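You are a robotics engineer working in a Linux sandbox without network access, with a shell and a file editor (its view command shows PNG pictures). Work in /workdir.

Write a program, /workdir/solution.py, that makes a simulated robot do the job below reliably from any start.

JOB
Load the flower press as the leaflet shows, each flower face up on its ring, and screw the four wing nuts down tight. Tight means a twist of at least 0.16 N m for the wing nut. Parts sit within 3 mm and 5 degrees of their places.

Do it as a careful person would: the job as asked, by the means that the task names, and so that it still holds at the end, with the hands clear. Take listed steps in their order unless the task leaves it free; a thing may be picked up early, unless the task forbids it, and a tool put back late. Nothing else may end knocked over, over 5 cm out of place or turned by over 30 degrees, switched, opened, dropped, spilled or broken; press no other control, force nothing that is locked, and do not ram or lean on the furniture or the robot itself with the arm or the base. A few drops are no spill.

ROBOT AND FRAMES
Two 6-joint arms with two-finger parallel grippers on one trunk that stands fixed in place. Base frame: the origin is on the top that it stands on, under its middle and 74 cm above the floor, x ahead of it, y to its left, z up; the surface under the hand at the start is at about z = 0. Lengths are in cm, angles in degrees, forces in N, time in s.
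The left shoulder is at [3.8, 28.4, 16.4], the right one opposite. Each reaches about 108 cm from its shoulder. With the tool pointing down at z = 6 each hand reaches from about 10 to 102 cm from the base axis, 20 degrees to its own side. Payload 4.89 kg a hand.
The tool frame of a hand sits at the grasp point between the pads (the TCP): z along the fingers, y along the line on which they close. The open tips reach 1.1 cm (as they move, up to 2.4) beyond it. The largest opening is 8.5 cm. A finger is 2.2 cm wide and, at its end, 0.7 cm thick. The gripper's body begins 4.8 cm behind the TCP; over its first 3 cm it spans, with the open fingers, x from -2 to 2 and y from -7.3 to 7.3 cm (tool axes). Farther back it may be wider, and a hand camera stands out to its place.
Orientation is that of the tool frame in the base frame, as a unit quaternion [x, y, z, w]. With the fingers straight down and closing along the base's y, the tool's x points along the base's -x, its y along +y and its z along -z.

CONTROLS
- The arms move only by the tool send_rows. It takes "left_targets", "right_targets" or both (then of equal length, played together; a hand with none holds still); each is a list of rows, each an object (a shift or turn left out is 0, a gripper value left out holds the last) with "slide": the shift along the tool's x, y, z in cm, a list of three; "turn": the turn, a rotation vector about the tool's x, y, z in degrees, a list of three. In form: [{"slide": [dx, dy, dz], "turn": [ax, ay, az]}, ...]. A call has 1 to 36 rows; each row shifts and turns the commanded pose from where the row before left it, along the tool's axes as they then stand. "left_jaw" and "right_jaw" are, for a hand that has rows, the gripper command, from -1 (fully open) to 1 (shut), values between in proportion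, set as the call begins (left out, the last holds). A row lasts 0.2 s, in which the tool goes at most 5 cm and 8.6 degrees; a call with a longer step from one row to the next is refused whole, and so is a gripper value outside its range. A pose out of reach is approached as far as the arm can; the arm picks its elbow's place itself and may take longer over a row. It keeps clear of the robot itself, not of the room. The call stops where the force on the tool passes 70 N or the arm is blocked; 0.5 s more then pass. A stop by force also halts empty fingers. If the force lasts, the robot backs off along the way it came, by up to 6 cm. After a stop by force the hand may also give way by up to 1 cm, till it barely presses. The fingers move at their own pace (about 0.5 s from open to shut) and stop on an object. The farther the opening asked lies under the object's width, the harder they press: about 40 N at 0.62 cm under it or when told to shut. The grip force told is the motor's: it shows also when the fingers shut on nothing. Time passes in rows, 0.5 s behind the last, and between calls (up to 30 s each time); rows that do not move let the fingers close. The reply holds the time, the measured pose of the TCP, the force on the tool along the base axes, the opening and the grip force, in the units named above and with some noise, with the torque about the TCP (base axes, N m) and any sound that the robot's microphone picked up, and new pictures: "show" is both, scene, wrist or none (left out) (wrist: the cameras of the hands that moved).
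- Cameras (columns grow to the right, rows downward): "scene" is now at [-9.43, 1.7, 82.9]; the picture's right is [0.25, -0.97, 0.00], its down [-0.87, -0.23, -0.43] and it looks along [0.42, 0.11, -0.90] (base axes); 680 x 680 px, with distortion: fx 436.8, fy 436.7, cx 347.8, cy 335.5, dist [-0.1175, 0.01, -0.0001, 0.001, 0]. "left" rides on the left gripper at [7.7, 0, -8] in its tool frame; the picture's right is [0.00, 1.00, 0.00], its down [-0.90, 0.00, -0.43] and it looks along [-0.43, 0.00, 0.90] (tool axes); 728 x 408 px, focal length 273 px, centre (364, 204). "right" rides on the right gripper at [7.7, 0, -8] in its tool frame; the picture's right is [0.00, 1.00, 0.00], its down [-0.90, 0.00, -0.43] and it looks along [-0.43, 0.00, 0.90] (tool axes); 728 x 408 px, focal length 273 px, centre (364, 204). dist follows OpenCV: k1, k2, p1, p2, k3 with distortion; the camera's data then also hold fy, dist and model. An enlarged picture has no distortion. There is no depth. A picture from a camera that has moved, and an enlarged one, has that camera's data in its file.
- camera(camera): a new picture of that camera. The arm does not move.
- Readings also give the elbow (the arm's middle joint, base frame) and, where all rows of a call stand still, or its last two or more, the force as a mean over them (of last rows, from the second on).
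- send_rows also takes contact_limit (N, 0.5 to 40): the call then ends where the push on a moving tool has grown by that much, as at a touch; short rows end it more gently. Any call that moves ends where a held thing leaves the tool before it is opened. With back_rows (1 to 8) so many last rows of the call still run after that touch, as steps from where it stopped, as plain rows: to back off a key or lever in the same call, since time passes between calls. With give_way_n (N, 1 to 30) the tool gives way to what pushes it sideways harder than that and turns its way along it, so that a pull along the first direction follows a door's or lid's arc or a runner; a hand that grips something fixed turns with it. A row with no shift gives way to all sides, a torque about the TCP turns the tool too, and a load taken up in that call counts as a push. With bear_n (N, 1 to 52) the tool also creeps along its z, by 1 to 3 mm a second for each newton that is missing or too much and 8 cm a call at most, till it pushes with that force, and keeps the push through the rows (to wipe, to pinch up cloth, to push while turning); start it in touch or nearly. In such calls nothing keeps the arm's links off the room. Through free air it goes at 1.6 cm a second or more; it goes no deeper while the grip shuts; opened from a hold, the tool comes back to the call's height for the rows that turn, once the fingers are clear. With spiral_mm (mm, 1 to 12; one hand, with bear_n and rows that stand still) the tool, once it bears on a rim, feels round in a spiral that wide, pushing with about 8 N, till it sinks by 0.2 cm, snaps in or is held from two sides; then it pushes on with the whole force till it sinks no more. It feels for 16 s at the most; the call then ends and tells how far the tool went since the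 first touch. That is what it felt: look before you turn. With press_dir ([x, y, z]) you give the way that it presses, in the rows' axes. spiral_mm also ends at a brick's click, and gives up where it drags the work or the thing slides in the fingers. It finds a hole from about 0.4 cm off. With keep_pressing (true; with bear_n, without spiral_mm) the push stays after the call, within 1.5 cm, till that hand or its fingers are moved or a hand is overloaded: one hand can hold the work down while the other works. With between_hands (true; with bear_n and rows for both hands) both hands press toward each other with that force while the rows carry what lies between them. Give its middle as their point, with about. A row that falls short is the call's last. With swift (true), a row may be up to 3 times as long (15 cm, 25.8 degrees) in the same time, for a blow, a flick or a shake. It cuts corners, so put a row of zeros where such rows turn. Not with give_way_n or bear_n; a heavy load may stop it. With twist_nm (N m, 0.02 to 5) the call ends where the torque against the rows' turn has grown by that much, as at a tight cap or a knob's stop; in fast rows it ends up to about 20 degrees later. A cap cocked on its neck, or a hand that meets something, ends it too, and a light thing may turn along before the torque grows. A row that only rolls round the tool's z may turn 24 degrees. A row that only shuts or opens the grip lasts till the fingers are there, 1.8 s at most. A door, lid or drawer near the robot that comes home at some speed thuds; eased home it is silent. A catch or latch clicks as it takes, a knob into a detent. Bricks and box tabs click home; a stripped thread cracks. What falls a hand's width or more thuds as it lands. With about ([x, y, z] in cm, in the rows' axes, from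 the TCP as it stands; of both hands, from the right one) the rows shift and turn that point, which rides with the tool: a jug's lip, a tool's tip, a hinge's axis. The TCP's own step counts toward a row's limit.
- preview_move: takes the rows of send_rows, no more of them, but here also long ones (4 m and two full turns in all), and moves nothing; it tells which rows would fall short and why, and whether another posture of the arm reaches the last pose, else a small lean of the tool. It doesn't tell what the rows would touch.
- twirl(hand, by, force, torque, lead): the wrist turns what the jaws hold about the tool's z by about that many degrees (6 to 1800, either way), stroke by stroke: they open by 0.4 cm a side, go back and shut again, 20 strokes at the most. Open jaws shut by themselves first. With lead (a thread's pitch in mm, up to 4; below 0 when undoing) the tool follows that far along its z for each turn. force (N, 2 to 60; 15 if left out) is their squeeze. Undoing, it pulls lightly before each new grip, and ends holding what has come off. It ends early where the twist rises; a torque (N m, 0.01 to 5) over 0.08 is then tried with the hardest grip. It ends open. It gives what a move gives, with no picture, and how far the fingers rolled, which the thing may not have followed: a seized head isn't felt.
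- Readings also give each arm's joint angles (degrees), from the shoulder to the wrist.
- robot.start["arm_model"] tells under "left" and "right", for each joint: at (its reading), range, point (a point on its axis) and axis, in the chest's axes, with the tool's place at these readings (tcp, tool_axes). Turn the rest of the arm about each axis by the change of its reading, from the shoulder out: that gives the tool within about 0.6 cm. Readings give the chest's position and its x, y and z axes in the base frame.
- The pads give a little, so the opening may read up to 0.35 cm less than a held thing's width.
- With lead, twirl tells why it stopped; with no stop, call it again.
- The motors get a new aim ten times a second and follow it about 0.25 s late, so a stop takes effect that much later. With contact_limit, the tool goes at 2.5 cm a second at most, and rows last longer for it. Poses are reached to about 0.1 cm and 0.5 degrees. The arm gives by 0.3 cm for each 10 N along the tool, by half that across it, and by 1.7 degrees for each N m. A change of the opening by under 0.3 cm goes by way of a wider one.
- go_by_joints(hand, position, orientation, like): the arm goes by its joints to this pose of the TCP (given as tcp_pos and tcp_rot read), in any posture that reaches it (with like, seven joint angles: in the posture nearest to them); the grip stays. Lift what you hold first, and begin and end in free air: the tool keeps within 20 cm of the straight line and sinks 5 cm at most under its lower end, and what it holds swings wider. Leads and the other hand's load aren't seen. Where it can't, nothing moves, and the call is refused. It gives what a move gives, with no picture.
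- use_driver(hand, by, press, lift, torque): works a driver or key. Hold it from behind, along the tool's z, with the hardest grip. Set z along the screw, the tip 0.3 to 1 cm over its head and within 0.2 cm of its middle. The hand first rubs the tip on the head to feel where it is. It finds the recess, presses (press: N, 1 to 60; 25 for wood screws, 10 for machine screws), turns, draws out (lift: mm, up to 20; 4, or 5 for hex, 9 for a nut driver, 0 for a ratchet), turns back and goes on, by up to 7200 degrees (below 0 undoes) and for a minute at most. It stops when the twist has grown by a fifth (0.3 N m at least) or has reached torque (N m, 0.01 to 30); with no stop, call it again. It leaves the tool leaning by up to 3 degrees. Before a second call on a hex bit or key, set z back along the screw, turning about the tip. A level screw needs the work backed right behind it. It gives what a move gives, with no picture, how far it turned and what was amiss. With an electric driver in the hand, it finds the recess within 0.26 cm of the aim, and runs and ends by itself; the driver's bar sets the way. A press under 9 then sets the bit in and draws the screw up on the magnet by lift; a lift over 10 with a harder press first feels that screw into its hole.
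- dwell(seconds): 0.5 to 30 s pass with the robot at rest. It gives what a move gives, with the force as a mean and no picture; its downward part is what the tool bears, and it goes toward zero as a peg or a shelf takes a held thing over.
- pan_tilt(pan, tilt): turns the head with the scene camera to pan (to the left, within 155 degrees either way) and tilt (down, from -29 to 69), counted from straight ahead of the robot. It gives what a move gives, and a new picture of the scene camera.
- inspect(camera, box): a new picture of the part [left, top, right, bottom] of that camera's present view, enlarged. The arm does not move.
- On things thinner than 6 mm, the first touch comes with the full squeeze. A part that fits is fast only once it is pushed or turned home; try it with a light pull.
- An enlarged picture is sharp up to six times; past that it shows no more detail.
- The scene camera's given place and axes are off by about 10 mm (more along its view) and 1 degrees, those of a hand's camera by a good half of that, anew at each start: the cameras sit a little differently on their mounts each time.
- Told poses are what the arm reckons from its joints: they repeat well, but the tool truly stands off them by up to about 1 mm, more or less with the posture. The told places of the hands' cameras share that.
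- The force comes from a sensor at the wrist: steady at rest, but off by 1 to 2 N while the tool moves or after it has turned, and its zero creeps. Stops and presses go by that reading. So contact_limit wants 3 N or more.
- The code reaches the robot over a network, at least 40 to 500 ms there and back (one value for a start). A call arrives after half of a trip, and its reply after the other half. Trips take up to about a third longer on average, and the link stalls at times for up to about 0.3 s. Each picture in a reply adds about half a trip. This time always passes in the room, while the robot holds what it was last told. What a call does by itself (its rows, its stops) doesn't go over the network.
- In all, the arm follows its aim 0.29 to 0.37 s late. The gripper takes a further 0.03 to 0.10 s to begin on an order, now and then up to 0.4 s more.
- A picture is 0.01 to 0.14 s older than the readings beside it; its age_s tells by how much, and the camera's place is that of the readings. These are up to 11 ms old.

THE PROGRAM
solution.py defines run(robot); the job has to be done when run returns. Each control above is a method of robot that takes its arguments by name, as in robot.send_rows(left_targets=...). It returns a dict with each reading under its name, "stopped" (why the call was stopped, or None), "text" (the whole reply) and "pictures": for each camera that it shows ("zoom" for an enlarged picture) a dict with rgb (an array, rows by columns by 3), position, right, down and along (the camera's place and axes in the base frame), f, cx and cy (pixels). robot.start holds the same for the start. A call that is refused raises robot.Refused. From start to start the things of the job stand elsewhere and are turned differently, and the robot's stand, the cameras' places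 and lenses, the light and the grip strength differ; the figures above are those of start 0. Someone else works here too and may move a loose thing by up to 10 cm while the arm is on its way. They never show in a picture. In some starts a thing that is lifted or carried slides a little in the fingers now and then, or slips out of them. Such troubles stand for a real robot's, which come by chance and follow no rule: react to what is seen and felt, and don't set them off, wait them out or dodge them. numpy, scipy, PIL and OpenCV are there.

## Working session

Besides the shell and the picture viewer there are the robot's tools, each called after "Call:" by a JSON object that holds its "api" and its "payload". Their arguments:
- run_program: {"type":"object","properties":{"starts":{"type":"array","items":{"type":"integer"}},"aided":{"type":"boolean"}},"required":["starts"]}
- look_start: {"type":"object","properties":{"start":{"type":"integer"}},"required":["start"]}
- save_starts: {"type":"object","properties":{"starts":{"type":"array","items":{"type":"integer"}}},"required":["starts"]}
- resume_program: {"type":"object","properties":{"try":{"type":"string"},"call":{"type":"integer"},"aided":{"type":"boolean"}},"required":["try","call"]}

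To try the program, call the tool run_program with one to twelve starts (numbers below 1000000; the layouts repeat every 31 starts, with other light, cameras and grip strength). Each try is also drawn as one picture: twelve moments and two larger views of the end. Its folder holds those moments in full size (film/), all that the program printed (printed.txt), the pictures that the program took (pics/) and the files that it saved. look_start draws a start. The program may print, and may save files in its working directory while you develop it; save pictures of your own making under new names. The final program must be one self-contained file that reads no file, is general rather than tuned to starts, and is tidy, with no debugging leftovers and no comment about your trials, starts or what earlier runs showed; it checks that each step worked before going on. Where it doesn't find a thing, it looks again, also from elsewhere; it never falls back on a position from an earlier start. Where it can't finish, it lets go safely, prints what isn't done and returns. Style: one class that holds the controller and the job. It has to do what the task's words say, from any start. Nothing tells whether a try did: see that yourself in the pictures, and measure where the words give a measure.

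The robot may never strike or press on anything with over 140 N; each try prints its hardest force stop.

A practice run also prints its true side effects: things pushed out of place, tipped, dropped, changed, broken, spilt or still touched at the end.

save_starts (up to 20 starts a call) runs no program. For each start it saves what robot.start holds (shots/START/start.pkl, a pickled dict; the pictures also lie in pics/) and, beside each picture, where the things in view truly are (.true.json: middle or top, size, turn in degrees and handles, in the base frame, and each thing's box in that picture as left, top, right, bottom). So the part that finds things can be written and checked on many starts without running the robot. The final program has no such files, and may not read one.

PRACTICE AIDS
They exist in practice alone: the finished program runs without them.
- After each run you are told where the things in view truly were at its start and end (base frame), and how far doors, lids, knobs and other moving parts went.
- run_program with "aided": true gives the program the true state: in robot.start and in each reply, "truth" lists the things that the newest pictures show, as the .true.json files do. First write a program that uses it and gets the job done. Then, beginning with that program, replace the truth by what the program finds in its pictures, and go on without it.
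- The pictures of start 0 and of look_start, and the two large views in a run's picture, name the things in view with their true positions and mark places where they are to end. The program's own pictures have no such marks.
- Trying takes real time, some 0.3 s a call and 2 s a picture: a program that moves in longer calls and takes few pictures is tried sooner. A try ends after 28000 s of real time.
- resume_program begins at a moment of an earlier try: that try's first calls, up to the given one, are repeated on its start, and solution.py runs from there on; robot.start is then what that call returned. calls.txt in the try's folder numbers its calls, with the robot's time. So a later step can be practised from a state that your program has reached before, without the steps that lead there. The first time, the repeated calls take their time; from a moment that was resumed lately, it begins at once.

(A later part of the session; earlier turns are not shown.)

```bash
cd /workdir && cat dev/full.py && cat src/00_head.py src/10_geom.py
```

```text
"""Loads the flower press: pad, daisies, pad, gerbera, pad, top board, washers, wing nuts."""
from contextlib import suppress
from functools import partial
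from itertools import combinations, islice, product, takewhile
from types import SimpleNamespace

import cv2
import numpy as np
from scipy import ndimage
from scipy.optimize import least_squares
from scipy.spatial.transform import Rotation

UP = np.array([0.0, 0.0, 1.0])
ORIGIN = (0.0, 0.0, 0.0)
NO_LOAD = np.zeros((0, 4))
OTHER = {"left": "right", "right": "left"}
CORNERS = ((1, 1), (1, -1), (-1, -1), (-1, 1))
CROSSWISE = ((1, 1), (-1, -1), (1, -1), (-1, 1))

# Sizes of the parts, in cm.
BASE_HALF, BASE_TOP, BEVEL = 8.0, 1.8, 0.13
BOLT_OFFSET, BOLT_TOP, BOLT_TIP_RADIUS = 6.2, 7.7, 0.3
BLOCK_HALF, BLOCK_TOP = 4.5, 2.5
PAD_HALF, PAD_SIDE_HALF, PAD_THICK = 7.4, 4.2, 0.7
RING_OFFSET, RING_RADIUS, MIDDLE_RING_RADIUS = 2.915, 2.245, 2.955
BOARD_HALF, BOARD_THICK, BOARD_RING_RADIUS = 8.0, 1.2, 4.09
FLOWER_THICK, HEART_HEIGHT, FLOWER_TOP = 0.5, 0.3, 2.3
WASHER_RADIUS, WASHER_HOLE, WASHER_THICK, WASHER_TOP, WASHER_SPACING = 1.2, 0.42, 0.2, 2.0, 5.0
BOSS_HEIGHT, BOSS_RADIUS, BORE_RADIUS, THREAD_PITCH = 1.0, 0.72, 0.43, 0.125
POT_RADIUS, POT_TOP = 7.0, 13.0
LEAFLET_HALF, LEAFLET_LENGTH, LEAFLET_SLOPE = 21.0, 33.0, 54.0

# Parts that are gripped from above: their width between the fingers, how far under that the fingers are told
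# to go, how far the finger tips reach below the face that is measured, that face's height above the part's
# foot, and the heights that the part may lie on.
GRIPS = {
    "daisy": SimpleNamespace(width=4.0, squeeze=0.11, depth=0.5, face=HEART_HEIGHT, rests=(2.0, 0, 1.0)),
    "gerbera": SimpleNamespace(width=5.44, squeeze=0.11, depth=0.5, face=HEART_HEIGHT, rests=(2.0, 0, 1.0)),
    "board": SimpleNamespace(width=3.0, squeeze=3.0, depth=-0.6, face=BOARD_THICK, rests=(BLOCK_TOP, 0)),
    "washer": SimpleNamespace(width=2.4, squeeze=0.55, depth=0.6, face=WASHER_THICK, rests=(1.8, 0, 0.8)),
    "nut": SimpleNamespace(width=3.85, squeeze=0.55, depth=0.5, face=BOSS_HEIGHT, rests=(0, 0.8)),
    "boss": SimpleNamespace(width=1.5, squeeze=0.5, depth=0.78, face=BOSS_HEIGHT, rests=(0, 0.8)),
}
FLOWERS = ("daisy", "gerbera")
FINGER_HALF = 1.1
# How far the idle arm may be swung outward, and how far a hand may lean to reach in beside an arm's foot.
SWINGS, LEANS = (0, 90, 145), (-20, -35, -50, -62, -72)
# Pinching a pad: the openings of the fingers, how far they reach over its edge, and its slope in degrees.
SCOOP_OPENING, LOWER_OPENING, PAD_DEPTH, PAD_SLOPE = 4.0, 2.8, 1.6, 31.0
# Turning a wing nut: the two openings of the fingers, the wrist angle at which a stroke ends, and the twist in N m.
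ASTRIDE_WINGS, CLEAR_OF_WINGS, STROKE_END, AIMED_TWIST = 2.1, 4.8, 100, 0.24
TRIES = 6

# The room that each thing takes: middles and half sizes of boxes, from the middle of its upper face.
BOXES = {
    "stack": [((0, 0, -3), (8, 8, 3))],
    "bolts": [((6.2 * x, 6.2 * y, 3), (0.4, 0.4, 2.9)) for x, y in CORNERS],
    "pad": [((0, 0, -2), half) for half in ((7.4, 4.2, 2), (4.2, 7.4, 2), (6.2, 6.2, 2))],
    "block": [((0, 0, -2), (4.5, 4.5, 2))],
    "board": [((0, 0, -2), (8, 8, 2)), ((0, 0, 1.5), (1.5, 1.5, 1.5))],
    "daisy": [((0, 0, -1.5), (2, 2, 1.5))],
    "gerbera": [((0, 0, -1.5), (2.7, 2.7, 1.5))],
    "washer": [((0, 0, -1), (1.2, 1.2, 1))],
    "nut": [((0, 0, 0), (1.9, 0.9, 1.5))],
    "lid": [((0, 0, 1.5), (1.5, 1.5, 1.5))],
    "fitted nut": [((0, 0, 0), (1.9, 1.9, 1.2))],
    "pot": [((0, 0, -6), half) for half in ((7.5, 3.2, 8), (3.2, 7.5, 8), (5.8, 5.8, 8))],
    "leaflet": [((16.5, 0, -1), (17.5, 22, 1.5))],
    "wall": [((20, 0, 0), (20, 200, 200))],
}

# Colours are log(red / green) and log(blue / green).
TABLE_COLOUR = (-0.21, -0.16)
LIGHTER, GREENER = (1, 1, 1), (-1, 1, 0)
# Which of x, y, z and the turns about them a fit may change.
LEVEL, FLOATING, FREE = [0, 1, 5], [0, 1, 2, 5], [0, 1, 2, 3, 4, 5]


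class FlowerPress:
    """Controller and job. Poses are 4x4 matrices in the base frame, in cm."""

    def __init__(self, robot):
        self.robot = robot
        self.now = dict(robot.start)
        self.arms = {hand: self.read_arm(hand) for hand in ("left", "right")}
        self.things, self.rail_places, self.failed_grips = [], [], []
        self.press = {}
        self.stack = self.bolts = self.rail = self.held = None
        self.level = BASE_TOP
        self.pad_shift = np.eye(4)
        self.busy, self.swing = "left", 0
        self.load = {hand: NO_LOAD for hand in self.arms}
        pictures = robot.start["pictures"]
        self.mounts = {hand: np.linalg.inv(self.pose(hand)) @ self.told_pose(pictures[hand]) for hand in self.arms}
        self.corrections = {camera: np.eye(4) for camera in pictures}
        self.gains = {camera: np.ones(3) for camera in pictures}
        for camera, picture in pictures.items():
            self.balance_colours(camera, picture)
        self.whole = {camera: self.view(camera, picture) for camera, picture in pictures.items()}
        self.models = self.make_models()
        self.finders = {"pad": self.find_pads, "board": self.find_boards, "daisy": self.find_daisies,
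                        "gerbera": self.find_gerberas, "washer": self.find_washers, "nut": self.find_nuts}

    # ------------------------------------------------------------ geometry

    @staticmethod
    def frame(position=(0, 0, 0), rotation=None):
        pose = np.eye(4)
        pose[:3, 3] = position
        if rotation is not None:
            pose[:3, :3] = rotation
        return pose

    @staticmethod
    def spin(axis, degrees):
        return cv2.Rodrigues(np.asarray(axis, float) * np.radians(degrees))[0]

    @staticmethod
    def apply(pose, points):
        return np.asarray(points, float) @ pose[:3, :3].T + pose[:3, 3]

    @staticmethod
    def wrap(angle, period=360.0):
        return (angle + period / 2) % period - period / 2

    @staticmethod
    def yaw_of(pose):
        return np.degrees(np.arctan2(pose[1, 0], pose[0, 0]))

    @staticmethod
    def angle_about(axis, start, end):
        start, end = start - axis * (axis @ start), end - axis * (axis @ end)
        return np.degrees(np.arctan2(axis @ np.cross(start, end), start @ end))

    @staticmethod
    def gap(start, end):
        """Distance and angle from one pose to another."""
        turn = Rotation.from_matrix(start[:3, :3].T @ end[:3, :3]).magnitude()
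        return np.linalg.norm(end[:3, 3] - start[:3, 3]), np.degrees(turn)

    @staticmethod
    def coordinates(pose):
        """Position, and rotation vector in degrees."""
        return np.r_[pose[:3, 3], Rotation.from_matrix(pose[:3, :3]).as_rotvec(degrees=True)]

    def flat(self, position, yaw=0.0):
        return self.frame(position, self.spin(UP, yaw))

    def shifted(self, pose, shift):
        return self.frame(shift) @ pose

    def pointing_down(self, position, yaw=0.0, lean=0.0):
        """Tool pose with the fingers down; the camera looks toward yaw, more so with lean."""
        return self.frame(position, self.spin(UP, yaw) @ self.spin((0, 1, 0), 180 - lean))

    def between(self, start, end, share):
        turn = Rotation.from_matrix(start[:3, :3].T @ end[:3, :3]).as_rotvec()
        return self.frame(start[:3, 3] + share * (end[:3, 3] - start[:3, 3]),
                          start[:3, :3] @ cv2.Rodrigues(turn * share)[0])

    @staticmethod
    def tip_reach(opening):
        """How far the finger tips stand beyond the TCP."""
        return 2.4 - 0.93 * (5.715 - np.sqrt(5.715 ** 2 - (opening / 2 - 0.5) ** 2))

    # ---------------------------------------------------------- kinematics

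    def read_arm(self, hand):
        model = self.robot.start["arm_model"][hand]
        real = [i for i, axis in enumerate(model["axis"]) if any(axis)]
        chest = self.frame(self.now["chest position"], np.array(self.now["chest axes"]).T)
        axes = np.array(model["axis"])[real] @ chest[:3, :3].T
        axes /= np.linalg.norm(axes, axis=1, keepdims=True)
        points = self.apply(chest, np.array(model["point"])[real])
        tool_axes = Rotation.from_matrix(np.array(model["tool_axes"]).T).as_matrix()
        tool = chest @ self.frame(model["tcp"], tool_axes)
        wrist = points[5] + axes[5] * (axes[5] @ (points[4] - points[5]))
        elbow_cap = points[2] + axes[1] * (axes[1] @ (points[1] - points[2]))
        outward = (points[4] - points[3]) / np.linalg.norm(points[4] - points[3])
        onward = (wrist - points[4]) / np.linalg.norm(wrist - points[4])
        links = [(0, points[0], points[1] + 0.1 * (points[1] - points[0]), 6.5),
                 (1, points[1], elbow_cap, 6.0), (2, points[2], points[3], 4.5),
                 (3, points[3] - 4 * outward, points[4], 4.2), (4, points[4] - 4 * onward, wrist, 4.2),
                 (5, wrist - 4 * tool[:3, 2], tool[:3, 3] - 11.5 * tool[:3, 2], 4.0)]
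        return SimpleNamespace(real=real, at=np.array(model["at"])[real], axes=axes, points=points, tool=tool,
                               limits=np.array(model["range"])[real], wrist=wrist, links=links)

    def joints(self, hand):
        return np.array(self.now[hand + "_joint angles"], float)[self.arms[hand].real]

    def winding(self, hand):
        """The angle of the wrist's last joint, counted the way that the tool turns about its own z."""
        arm = self.arms[hand]
        return self.joints(hand)[5] * np.sign(arm.axes[5] @ arm.tool[:3, 2])

    def link_moves(self, hand, joints):
        arm, move, moves = self.arms[hand], np.eye(4), []
        for axis, point, turn in zip(arm.axes, arm.points, joints - arm.at):
            rotation = self.spin(axis, turn)
            move = move @ self.frame(point - rotation @ point, rotation)
            moves.append(move)
        return moves

    def forward(self, hand, joints):
        return self.link_moves(hand, joints)[-1] @ self.arms[hand].tool

    def inverse(self, hand, pose):
        """Joint angles for a tool pose in the elbow-up posture, or None where there are none."""
        arm = self.arms[hand]
        foot, normal = arm.points[0], arm.axes[1]
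        move = pose @ np.linalg.inv(arm.tool)
        wrist = self.apply(move, arm.wrist) - foot
        offset, radius = (arm.wrist - foot) @ normal, np.hypot(*wrist[:2])
        if radius < abs(offset) + 2.5:
            return None
        pan = self.angle_about(UP, normal, wrist) + np.degrees(np.arccos(offset / radius))
        rotation = self.spin(UP, -pan) @ move[:3, :3]
        roll_axis = rotation @ arm.axes[5]
        if abs(roll_axis @ normal) > 0.96:
            return None
        pitch = self.angle_about(normal, np.cross(normal, arm.axes[5]), np.cross(normal, roll_axis))
        pitched = self.spin(normal, pitch)
        swing = self.angle_about(pitched @ arm.axes[4], pitched @ arm.axes[5], roll_axis)
        swung = pitched @ self.spin(arm.axes[4], swing)
        roll = self.angle_about(roll_axis, swung @ arm.tool[:3, 0], rotation @ arm.tool[:3, 0])
        end = foot + self.spin(UP, -pan) @ wrist + pitched @ (arm.points[3] - arm.wrist)
        upper, fore, span = (v - normal * (v @ normal) for v in (
            arm.points[2] - arm.points[1], arm.points[3] - arm.points[2], end - arm.points[1]))
        cosine = (span @ span - upper @ upper - fore @ fore) / (2 * np.linalg.norm(upper) * np.linalg.norm(fore))
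        if abs(cosine) > 0.97:
            return None
        bent = self.angle_about(normal, upper, fore)
        bend = np.sign(bent) * np.degrees(np.arccos(cosine)) - bent
        lift = self.angle_about(normal, upper + self.spin(normal, bend) @ fore, span)
        turns = np.array([pan * arm.axes[0][2], lift, bend * np.sign(arm.axes[2] @ normal),
                          (pitch - lift - bend) * np.sign(arm.axes[3] @ normal), swing, roll])
        middle = arm.limits.mean(axis=1)
        joints = middle + self.wrap(arm.at + turns - middle)
        inside = (joints > arm.limits[:, 0] + 4) & (joints < arm.limits[:, 1] - 4)
        return joints if inside.all() else None
```

Call:
{"api": "run_program", "payload": {"starts": [1,3,5,13,9,10,12,15]}}

```text
start 1: the program ran to its end; ended at 1369 s after 1061 calls; force stops 0; side effects: none; picture: runs/052_start1/film.png
truly, at the start (base frame, cm): blotter pad middle [21.0, 21.7, 2.9], turned -108.0 degrees; blotter pad middle [27.1, 46.5, 2.9], turned -72.0 degrees; blotter pad middle [49.8, 29.8, 2.9], turned -77.0 degrees; daisy head middle [45.7, 9.1, 2.3], turned -86.0 degrees; daisy head middle [46.2, 2.0, 2.3], turned -86.0 degrees; daisy head middle [46.6, -5.2, 2.3], turned -86.0 degrees; daisy head middle [47.1, -12.4, 2.3], turned -86.0 degrees; gerbera head middle [47.5, -20.4, 2.3], turned -86.0 degrees; press top board middle [17.8, -13.2, 4.6], turned -108.0 degrees; washer middle [32.1, -34.3, 1.9], turned -100.0 degrees; washer middle [37.0, -35.2, 1.9], turned -100.0 degrees; washer middle [41.9, -36.0, 1.9], turned -100.0 degrees; washer middle [46.8, -36.8, 1.9], turned -100.0 degrees; wing nut middle [34.1, -16.5, 1.0], turned -32.0 degrees; leaflet middle [62.2,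 -2.2, 13.3], turned -89.0 degrees; peg board middle [46.6, -5.6, 1.0], turned -86.0 degrees
truly, at the end (base frame, cm): blotter pad middle [30.7, 3.0, 2.1], turned -90.0 degrees; press top board middle [30.5, 3.0, 7.0], turned 180.0 degrees; washer middle [24.3, -3.2, 6.2], turned -25.0 degrees; washer middle [36.7, 9.2, 6.2], turned -31.0 degrees; washer middle [36.7, -3.3, 6.2], turned -38.0 degrees; washer middle [24.3, 9.2, 6.2], turned -19.0 degrees; wing nut middle [36.7, -3.2, 8.1], turned 142.0 degrees; wing nut middle [15.2, -37.8, 1.0], turned 96.0 degrees; wing nut middle [36.7, 9.2, 8.1], turned -31.0 degrees; wing nut middle [24.3, -3.2, 8.1], turned 21.0 degrees
Trying again: a nut is not where it was
Trying again: no hand has room to grip a nut
Trying again: no hand has room to grip a nut
Trying again: the left hand has no clear way to [ 16. -38.   7.]
Trying again: no hand has room to grip a nut
Stopped: no hand has room to grip a nut. Not done: putting on the wing nuts, tightening wing nut 1, tightening wing nut 2, tightening wing nut 3, tightening wing nut 4.

start 3: the program ran to its end; ended at 1738 s after 1242 calls; force stops 0; side effects: none; picture: runs/052_start3/film.png
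truly, at the start (base frame, cm): blotter pad middle [19.7, 20.2, 2.9], turned -107.0 degrees; blotter pad middle [23.6, 46.1, 2.9], turned -57.0 degrees; blotter pad middle [46.6, 33.3, 2.9], turned -107.0 degrees; daisy head middle [45.2, 15.1, 2.3], turned -90.0 degrees; daisy head middle [45.2, 7.9, 2.3], turned -90.0 degrees; daisy head middle [45.3, 0.7, 2.3], turned -90.0 degrees; daisy head middle [45.3, -6.5, 2.3], turned -90.0 degrees; gerbera head middle [45.4, -14.5, 2.3], turned -90.0 degrees; press top board middle [32.7, -14.3, 4.6], turned -87.0 degrees; washer middle [26.4, -30.3, 1.9], turned -90.0 degrees; washer middle [31.4, -30.4, 1.9], turned -90.0 degrees; washer middle [36.4, -30.4, 1.9], turned -90.0 degrees; washer middle [41.4, -30.4, 1.9], turned -90.0 degrees; wing nut middle [46.1, -21.2, 1.0], turned -21.0 degrees; wing nut middle [16.0, -9.0, 1.0], turned 30.0 degrees; wing nut middle [32.0, -42.5, 1.0], turned 82.0 degrees
truly, at the end (base frame, cm): blotter pad middle [30.5, 3.0, 2.1], turned -90.0 degrees; blotter pad middle [30.5, 3.0, 3.3], turned 0.0 degrees; blotter pad middle [30.5, 3.0, 4.5], turned 0.0 degrees; daisy head middle [27.5, 0.0, 2.7], turned -102.0 degrees; daisy head middle [33.4, 5.8, 2.7], turned -103.0 degrees; press top board middle [30.5, 3.0, 7.0], turned -90.0 degrees; washer middle [24.3, 9.2, 6.2], turned -152.0 degrees; washer middle [24.3, -3.2, 6.2], turned -25.0 degrees; washer middle [36.7, 9.2, 6.2], turned -32.0 degrees; washer middle [36.7, -3.2, 6.2], turned -38.0 degrees; wing nut middle [36.7, -3.2, 7.3], turned -32.0 degrees; wing nut middle [36.7, 9.2, 7.3], turned 52.0 degrees; wing nut middle [24.3, -3.2, 7.3], turned 164.0 degrees; wing nut middle [24.3, 9.2, 7.3], turned -140.0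 degrees; short rose middle [18.2, -99.0, 5.5], turned 110.0 degrees; short rose middle [18.4, -106.6, 5.5], turned -170.0 degrees
The press is loaded and its four wing nuts are tight.

start 5: the program ran to its end; ended at 1687 s after 1214 calls; force stops 0; side effects: none; picture: runs/052_start5/film.png
truly, at the start (base frame, cm): blotter pad middle [15.4, 21.7, 2.9], turned -102.0 degrees; blotter pad middle [25.7, 46.0, 2.9], turned -118.0 degrees; blotter pad middle [53.2, 28.7, 2.9], turned -83.0 degrees; daisy head middle [46.0, 13.8, 2.3], turned -90.0 degrees; daisy head middle [46.0, 6.6, 2.3], turned -90.0 degrees; daisy head middle [46.0, -0.6, 2.3], turned -90.0 degrees; daisy head middle [46.0, -7.8, 2.3], turned -90.0 degrees; gerbera head middle [46.0, -15.8, 2.3], turned -90.0 degrees; press top board middle [32.2, -13.5, 4.6], turned -101.0 degrees; washer middle [28.7, -31.7, 1.9], turned -93.0 degrees; washer middle [33.7, -32.0, 1.9], turned -93.0 degrees; washer middle [38.7, -32.2, 1.9], turned -93.0 degrees; washer middle [43.7, -32.4, 1.9], turned -93.0 degrees; wing nut middle [42.4, -38.4, 1.8], turned -129.0 degrees; wing nut middle [18.8, 0.4, 1.0], turned 38.0 degrees; wing nut middle [11.2, -17.4, 1.0], turned -125.0 degrees
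truly, at the end (base frame, cm): blotter pad middle [30.6, 3.1, 2.1], turned -91.0 degrees; blotter pad middle [30.3, 3.0, 3.3], turned -91.0 degrees; blotter pad middle [30.5, 3.2, 4.5], turned 179.0 degrees; daisy head middle [27.6, 0.1, 2.7], turned 166.0 degrees; daisy head middle [33.4, 0.2, 2.7], turned -76.0 degrees; press top board middle [30.5, 2.9, 7.0], turned -90.0 degrees; washer middle [36.7, -3.2, 6.2], turned -38.0 degrees; washer middle [24.3, -3.2, 6.2], turned -26.0 degrees; washer middle [36.7, 9.2, 6.2], turned -31.0 degrees; washer middle [24.4, 9.2, 6.2], turned -20.0 degrees; wing nut middle [24.3, -3.2, 7.3], turned -17.0 degrees; wing nut middle [24.3, 9.2, 7.3], turned -11.0 degrees; wing nut middle [36.7, 9.2, 7.3], turned 158.0 degrees; wing nut middle [36.7, -3.2, 7.3], turned -33.0 degrees; rest block middle [25.7, 46.0, 1.3], turned -118.0 degrees; parts board middle [36.0, -34.9, 0.9], turned -93.0 degrees
The press is loaded and its four wing nuts are tight.

start 13: the program ran to its end; ended at 1824 s after 1276 calls; force stops 0; side effects: none; picture: runs/052_start13/film.png
truly, at the start (base frame, cm): blotter pad middle [16.0, 20.0, 2.9], turned -78.0 degrees; blotter pad middle [38.1, 50.7, 2.9], turned -90.0 degrees; blotter pad middle [50.6, 33.1, 2.9], turned -83.0 degrees; daisy head middle [43.7, 19.3, 2.3], turned -83.0 degrees; daisy head middle [44.7, 12.2, 2.3], turned -83.0 degrees; daisy head middle [45.6, 5.0, 2.3], turned -83.0 degrees; daisy head middle [46.5, -2.1, 2.3], turned -83.0 degrees; gerbera head middle [47.5, -10.0, 2.3], turned -83.0 degrees; press top board middle [29.9, -11.7, 4.6], turned -87.0 degrees; washer middle [19.9, -30.2, 1.9], turned -102.0 degrees; washer middle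 [24.7, -31.3, 1.9], turned -102.0 degrees; washer middle [29.6, -32.3, 1.9], turned -102.0 degrees; washer middle [34.5, -33.4, 1.9], turned -102.0 degrees; wing nut middle [50.1, -27.2, 1.0], turned 49.0 degrees; wing nut middle [8.9, -5.5, 1.0], turned -88.0 degrees; wing nut middle [37.7, -23.7, 1.0], turned -166.0 degrees
truly, at the end (base frame, cm): blotter pad middle [30.4, 8.0, 2.1], turned 0.0 degrees; blotter pad middle [30.5, 7.9, 3.3], turned -90.0 degrees; blotter pad middle [30.5, 8.0, 4.5], turned 90.0 degrees; daisy head middle [33.4, 10.9, 2.7], turned 171.0 degrees; daisy head middle [33.3, 5.1, 2.7], turned -99.0 degrees; press top board middle [30.5, 8.0, 7.0], turned -90.0 degrees; washer middle [24.3, 14.3, 6.2], turned -150.0 degrees; washer middle [36.7, 1.8, 6.2], turned -141.0 degrees; washer middle [24.3, 1.8, 6.2], turned -23.0 degrees; wing nut middle [24.3, 1.8, 7.3], turned 24.0 degrees; wing nut middle [24.3, 14.2, 7.3], turned -9.0 degrees; wing nut middle [36.7, 14.2, 7.3], turned -125.0 degrees; wing nut middle [36.7, 1.8, 7.3], turned -24.0 degrees; rest block middle [38.1, 50.7, 1.3], turned -90.0 degrees; parts board middle [26.6, -34.5, 0.9], turned -102.0 degrees; rest block middle [50.6, 33.1, 1.3], turned -83.0 degrees
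The press is loaded and its four wing nuts are tight.

start 9: the program ran to its end; ended at 2426 s after 1722 calls; force stops 0; side effects: none; picture: runs/052_start9/film.png
truly, at the start (base frame, cm): blotter pad middle [22.6, 27.9, 2.9], turned -83.0 degrees; blotter pad middle [21.5, 50.7, 2.9], turned -73.0 degrees; blotter pad middle [44.1, 36.6, 2.9], turned -58.0 degrees; daisy head middle [44.5, 21.2, 2.3], turned -90.0 degrees; daisy head middle [44.4, 14.0, 2.3], turned -90.0 degrees; daisy head middle [44.4, 6.8, 2.3], turned -90.0 degrees; daisy head middle [44.4, -0.4, 2.3], turned -90.0 degrees; gerbera head middle [44.4, -8.4, 2.3], turned -90.0 degrees; press top board middle [20.6, -11.6, 4.6], turned -72.0 degrees; washer middle [25.4, -28.1, 1.9], turned -92.0 degrees; washer middle [30.4, -28.3, 1.9], turned -92.0 degrees; washer middle [35.4, -28.5, 1.9], turned -92.0 degrees; washer middle [40.3, -28.7, 1.9], turned -92.0 degrees; wing nut middle [46.8, -37.0, 1.0], turned 167.0 degrees; wing nut middle [34.4, -6.0, 1.0], turned -166.0 degrees; wing nut middle [38.7, -19.4, 1.0], turned -21.0 degrees
truly, at the end (base frame, cm): blotter pad middle [30.3, 8.0, 4.5], turned -90.0 degrees; blotter pad middle [30.5, 8.0, 2.1], turned -90.0 degrees; blotter pad middle [30.5, 8.0, 3.3], turned -90.0 degrees; daisy head middle [27.6, 10.9, 2.7], turned -104.0 degrees; daisy head middle [33.5, 10.9, 2.7], turned 165.0 degrees; press top board middle [30.5, 7.9, 7.0], turned -90.0 degrees; washer middle [24.4, 14.2, 6.2], turned -18.0 degrees; washer middle [36.7, 1.8, 6.2], turned -35.0 degrees; washer middle [24.3, 1.9, 6.2], turned -22.0 degrees; wing nut middle [24.3, 14.2, 7.3], turned 167.0 degrees; wing nut middle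 [36.7, 14.2, 7.3], turned 161.0 degrees; wing nut middle [36.7, 1.8, 7.3], turned -29.0 degrees; wing nut middle [24.3, 1.8, 7.3], turned -14.0 degrees; rest block middle [44.1, 36.6, 1.3], turned -58.0 degrees; parts board middle [32.7, -31.2, 0.9], turned -92.0 degrees; rest block middle [21.5, 50.7, 1.3], turned -73.0 degrees
The press is loaded and its four wing nuts are tight.

start 10: the program ran to its end; ended at 1895 s after 1395 calls; force stops 0; side effects: none; picture: runs/052_start10/film.png
truly, at the start (base frame, cm): blotter pad middle [23.9, 25.0, 2.9], turned -91.0 degrees; blotter pad middle [28.3, 43.6, 2.9], turned -105.0 degrees; blotter pad middle [49.8, 28.7, 2.9], turned -89.0 degrees; daisy head middle [42.4, 12.0, 2.3], turned -88.0 degrees; daisy head middle [42.6, 4.9, 2.3], turned -88.0 degrees; daisy head middle [42.8, -2.3, 2.3], turned -88.0 degrees; daisy head middle [43.0, -9.5, 2.3], turned -88.0 degrees; gerbera head middle [43.3, -17.5, 2.3], turned -88.0 degrees; press top board middle [21.7, -19.2, 4.6], turned -88.0 degrees; washer middle [25.0, -32.2, 1.9], turned -90.0 degrees; washer middle [30.0, -32.2, 1.9], turned -90.0 degrees; washer middle [35.0, -32.2, 1.9], turned -90.0 degrees; washer middle [40.0, -32.2, 1.9], turned -90.0 degrees; wing nut middle [35.7, -16.0, 1.0], turned 98.0 degrees; wing nut middle [20.8, -5.9, 1.0], turned 68.0 degrees; wing nut middle [47.1, -42.0, 1.0], turned 31.0 degrees
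truly, at the end (base frame, cm): blotter pad middle [30.5, 2.9, 3.3], turned -90.0 degrees; blotter pad middle [30.3, 3.1, 4.5], turned -90.0 degrees; blotter pad middle [30.4, 2.9, 2.1], turned -90.0 degrees; daisy head middle [33.4, 0.1, 2.7], turned -87.0 degrees; daisy head middle [27.6, -0.1, 2.7], turned 169.0 degrees; press top board middle [30.5, 3.0, 7.0], turned -90.0 degrees; washer middle [24.3, 9.3, 6.2], turned -151.0 degrees; washer middle [24.3, -3.1, 6.2], turned -26.0 degrees; washer middle [36.6, 9.2, 6.2], turned -32.0 degrees; washer middle [36.6, -3.2, 6.2], turned -39.0 degrees; wing nut middle [36.7, 9.2, 7.3], turned 55.0 degrees; wing nut middle [24.3, 9.2, 7.3], turned 161.0 degrees; wing nut middle [24.3, -3.2, 7.3], turned 158.0 degrees; wing nut middle [36.7, -3.2, 7.3], turned 147.0 degrees; rest block middle [28.3, 43.6, 1.3], turned -105.0 degrees; parts board middle [32.5, -35.0, 0.9], turned -90.0 degrees
Trying again: the fingers do not get down to a nut
The press is loaded and its four wing nuts are tight.

start 12: the program ran to its end; ended at 1088 s after 728 calls; force stops 0; side effects: none; picture: runs/052_start12/film.png
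truly, at the start (base frame, cm): blotter pad middle [18.8, 18.3, 2.9], turned -69.0 degrees; blotter pad middle [29.5, 43.1, 2.9], turned -88.0 degrees; blotter pad middle [48.3, 29.8, 2.9], turned -82.0 degrees; daisy head middle [46.0, 13.8, 2.3], turned -90.0 degrees; daisy head middle [46.0, 6.6, 2.3], turned -90.0 degrees; daisy head middle [46.0, -0.6, 2.3], turned -90.0 degrees; daisy head middle [46.0, -7.8, 2.3], turned -90.0 degrees; gerbera head middle [46.0, -15.8, 2.3], turned -90.0 degrees; press top board middle [31.9, -17.5, 4.6], turned -97.0 degrees; washer middle [28.3, -32.8, 1.9], turned -99.0 degrees; washer middle [33.2, -33.5, 1.9], turned -99.0 degrees; washer middle [38.1, -34.3, 1.9], turned -99.0 degrees; wing nut middle [10.0, -7.2, 1.0], turned -81.0 degrees; wing nut middle [7.1, -21.1, 1.0], turned -127.0 degrees; wing nut middle [54.9, -40.0, 1.0], turned 151.0 degrees; wing nut middle [45.4, -27.1, 1.0], turned 53.0 degrees
truly, at the end (base frame, cm): blotter pad middle [30.5, 3.0, 3.3], turned -90.0 degrees; blotter pad middle [30.5, 3.1, 2.1], turned -90.0 degrees; press top board middle [30.5, 3.0, 7.0], turned -90.0 degrees; washer middle [24.3, 9.1, 6.2], turned -151.0 degrees; washer middle [36.7, -3.2, 6.2], turned -38.0 degrees; washer middle [24.3, -3.2, 6.2], turned -25.0 degrees; washer middle [36.8, 9.2, 6.2], turned -30.0 degrees; wing nut middle [14.0, 7.0, 0.7], turned 71.0 degrees; wing nut middle [36.7, -3.2, 8.1], turned -146.0 degrees; wing nut middle [24.3, -3.2, 8.1], turned 155.0 degrees; wing nut middle [36.7, 9.2, 8.1], turned 42.0 degrees; rest block middle [29.5, 43.1, 1.3], turned -88.0 degrees; parts board middle [30.3, -35.9, 0.9], turned -99.0 degrees; rest block middle [48.3, 29.8, 1.3], turned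 -82.0 degrees; clay plant pot middle [63.0, 55.0, 7.0], turned -90.0 degrees
Trying again: a nut is not where it was
Trying again: a nut is not where it was
Trying again: a nut is not where it was
Trying again: a nut is not where it was
Trying again: a nut is not where it was
Stopped: a nut is not where it was. Not done: putting on the wing nuts, tightening wing nut 1, tightening wing nut 2, tightening wing nut 3, tightening wing nut 4.

start 15: the program ran to its end; ended at 1917 s after 1843 calls; force stops 0; side effects: none; picture: runs/052_start15/film.png
truly, at the start (base frame, cm): blotter pad middle [26.1, 32.2, 2.9], turned -97.0 degrees; blotter pad middle [20.3, 54.5, 2.9], turned -87.0 degrees; blotter pad middle [49.2, 39.7, 2.9], turned -112.0 degrees; daisy head middle [43.8, 20.3, 2.3], turned -93.0 degrees; daisy head middle [43.4, 13.1, 2.3], turned -93.0 degrees; daisy head middle [43.1, 5.9, 2.3], turned -93.0 degrees; daisy head middle [42.7, -1.3, 2.3], turned -93.0 degrees; gerbera head middle [42.3, -9.3, 2.3], turned -93.0 degrees; press top board middle [23.2, -5.3, 4.6], turned -62.0 degrees; washer middle [27.0, -23.5, 1.9], turned -99.0 degrees; washer middle [32.0, -24.3, 1.9], turned -99.0 degrees; washer middle [36.9, -25.1, 1.9], turned -99.0 degrees; washer middle [41.8, -25.8, 1.9], turned -99.0 degrees; wing nut middle [43.7, -17.2, 1.0], turned 27.0 degrees; wing nut middle [52.2, -30.5, 1.0], turned -73.0 degrees; wing nut middle [28.5, -31.3, 1.8], turned -43.0 degrees
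truly, at the end (base frame, cm): blotter pad middle [30.4, 13.0, 2.1], turned -90.0 degrees; blotter pad middle [30.4, 13.0, 3.3], turned -90.0 degrees; blotter pad middle [30.5, 12.9, 4.5], turned -90.0 degrees; press top board middle [30.6, 13.0, 7.0], turned 0.0 degrees; washer middle [24.2, 19.2, 6.2], turned -17.0 degrees; washer middle [36.7, 6.8, 6.2], turned -32.0 degrees; washer middle [24.3, 6.8, 6.2], turned -21.0 degrees; wing nut middle [24.3, 6.8, 7.3], turned 169.0 degrees; wing nut middle [24.3, 19.2, 8.0], turned 33.0 degrees; wing nut middle [36.7, 19.2, 7.3], turned -19.0 degrees; wing nut middle [36.7, 6.8, 7.3], turned -24.0 degrees; rest block middle [49.2, 39.7, 1.3], turned -112.0 degrees; rest block middle [26.1, 32.2, 1.3], turned -97.0 degrees; parts board middle [34.0, -27.4, 0.9], turned -99.0 degrees
Trying again: the top board does not go over the bolts
Trying again: the top board does not go over the bolts
Trying again: the left hand has no clear way to [ 29. -31.   7.]
Trying again: the wrist does not turn
Trying again: the wrist does not turn
Trying again: the wrist does not turn
Trying again: the wrist does not turn
Trying again: the wrist does not turn
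Stopped: the wrist does not turn. Not done: tightening wing nut 4.
```

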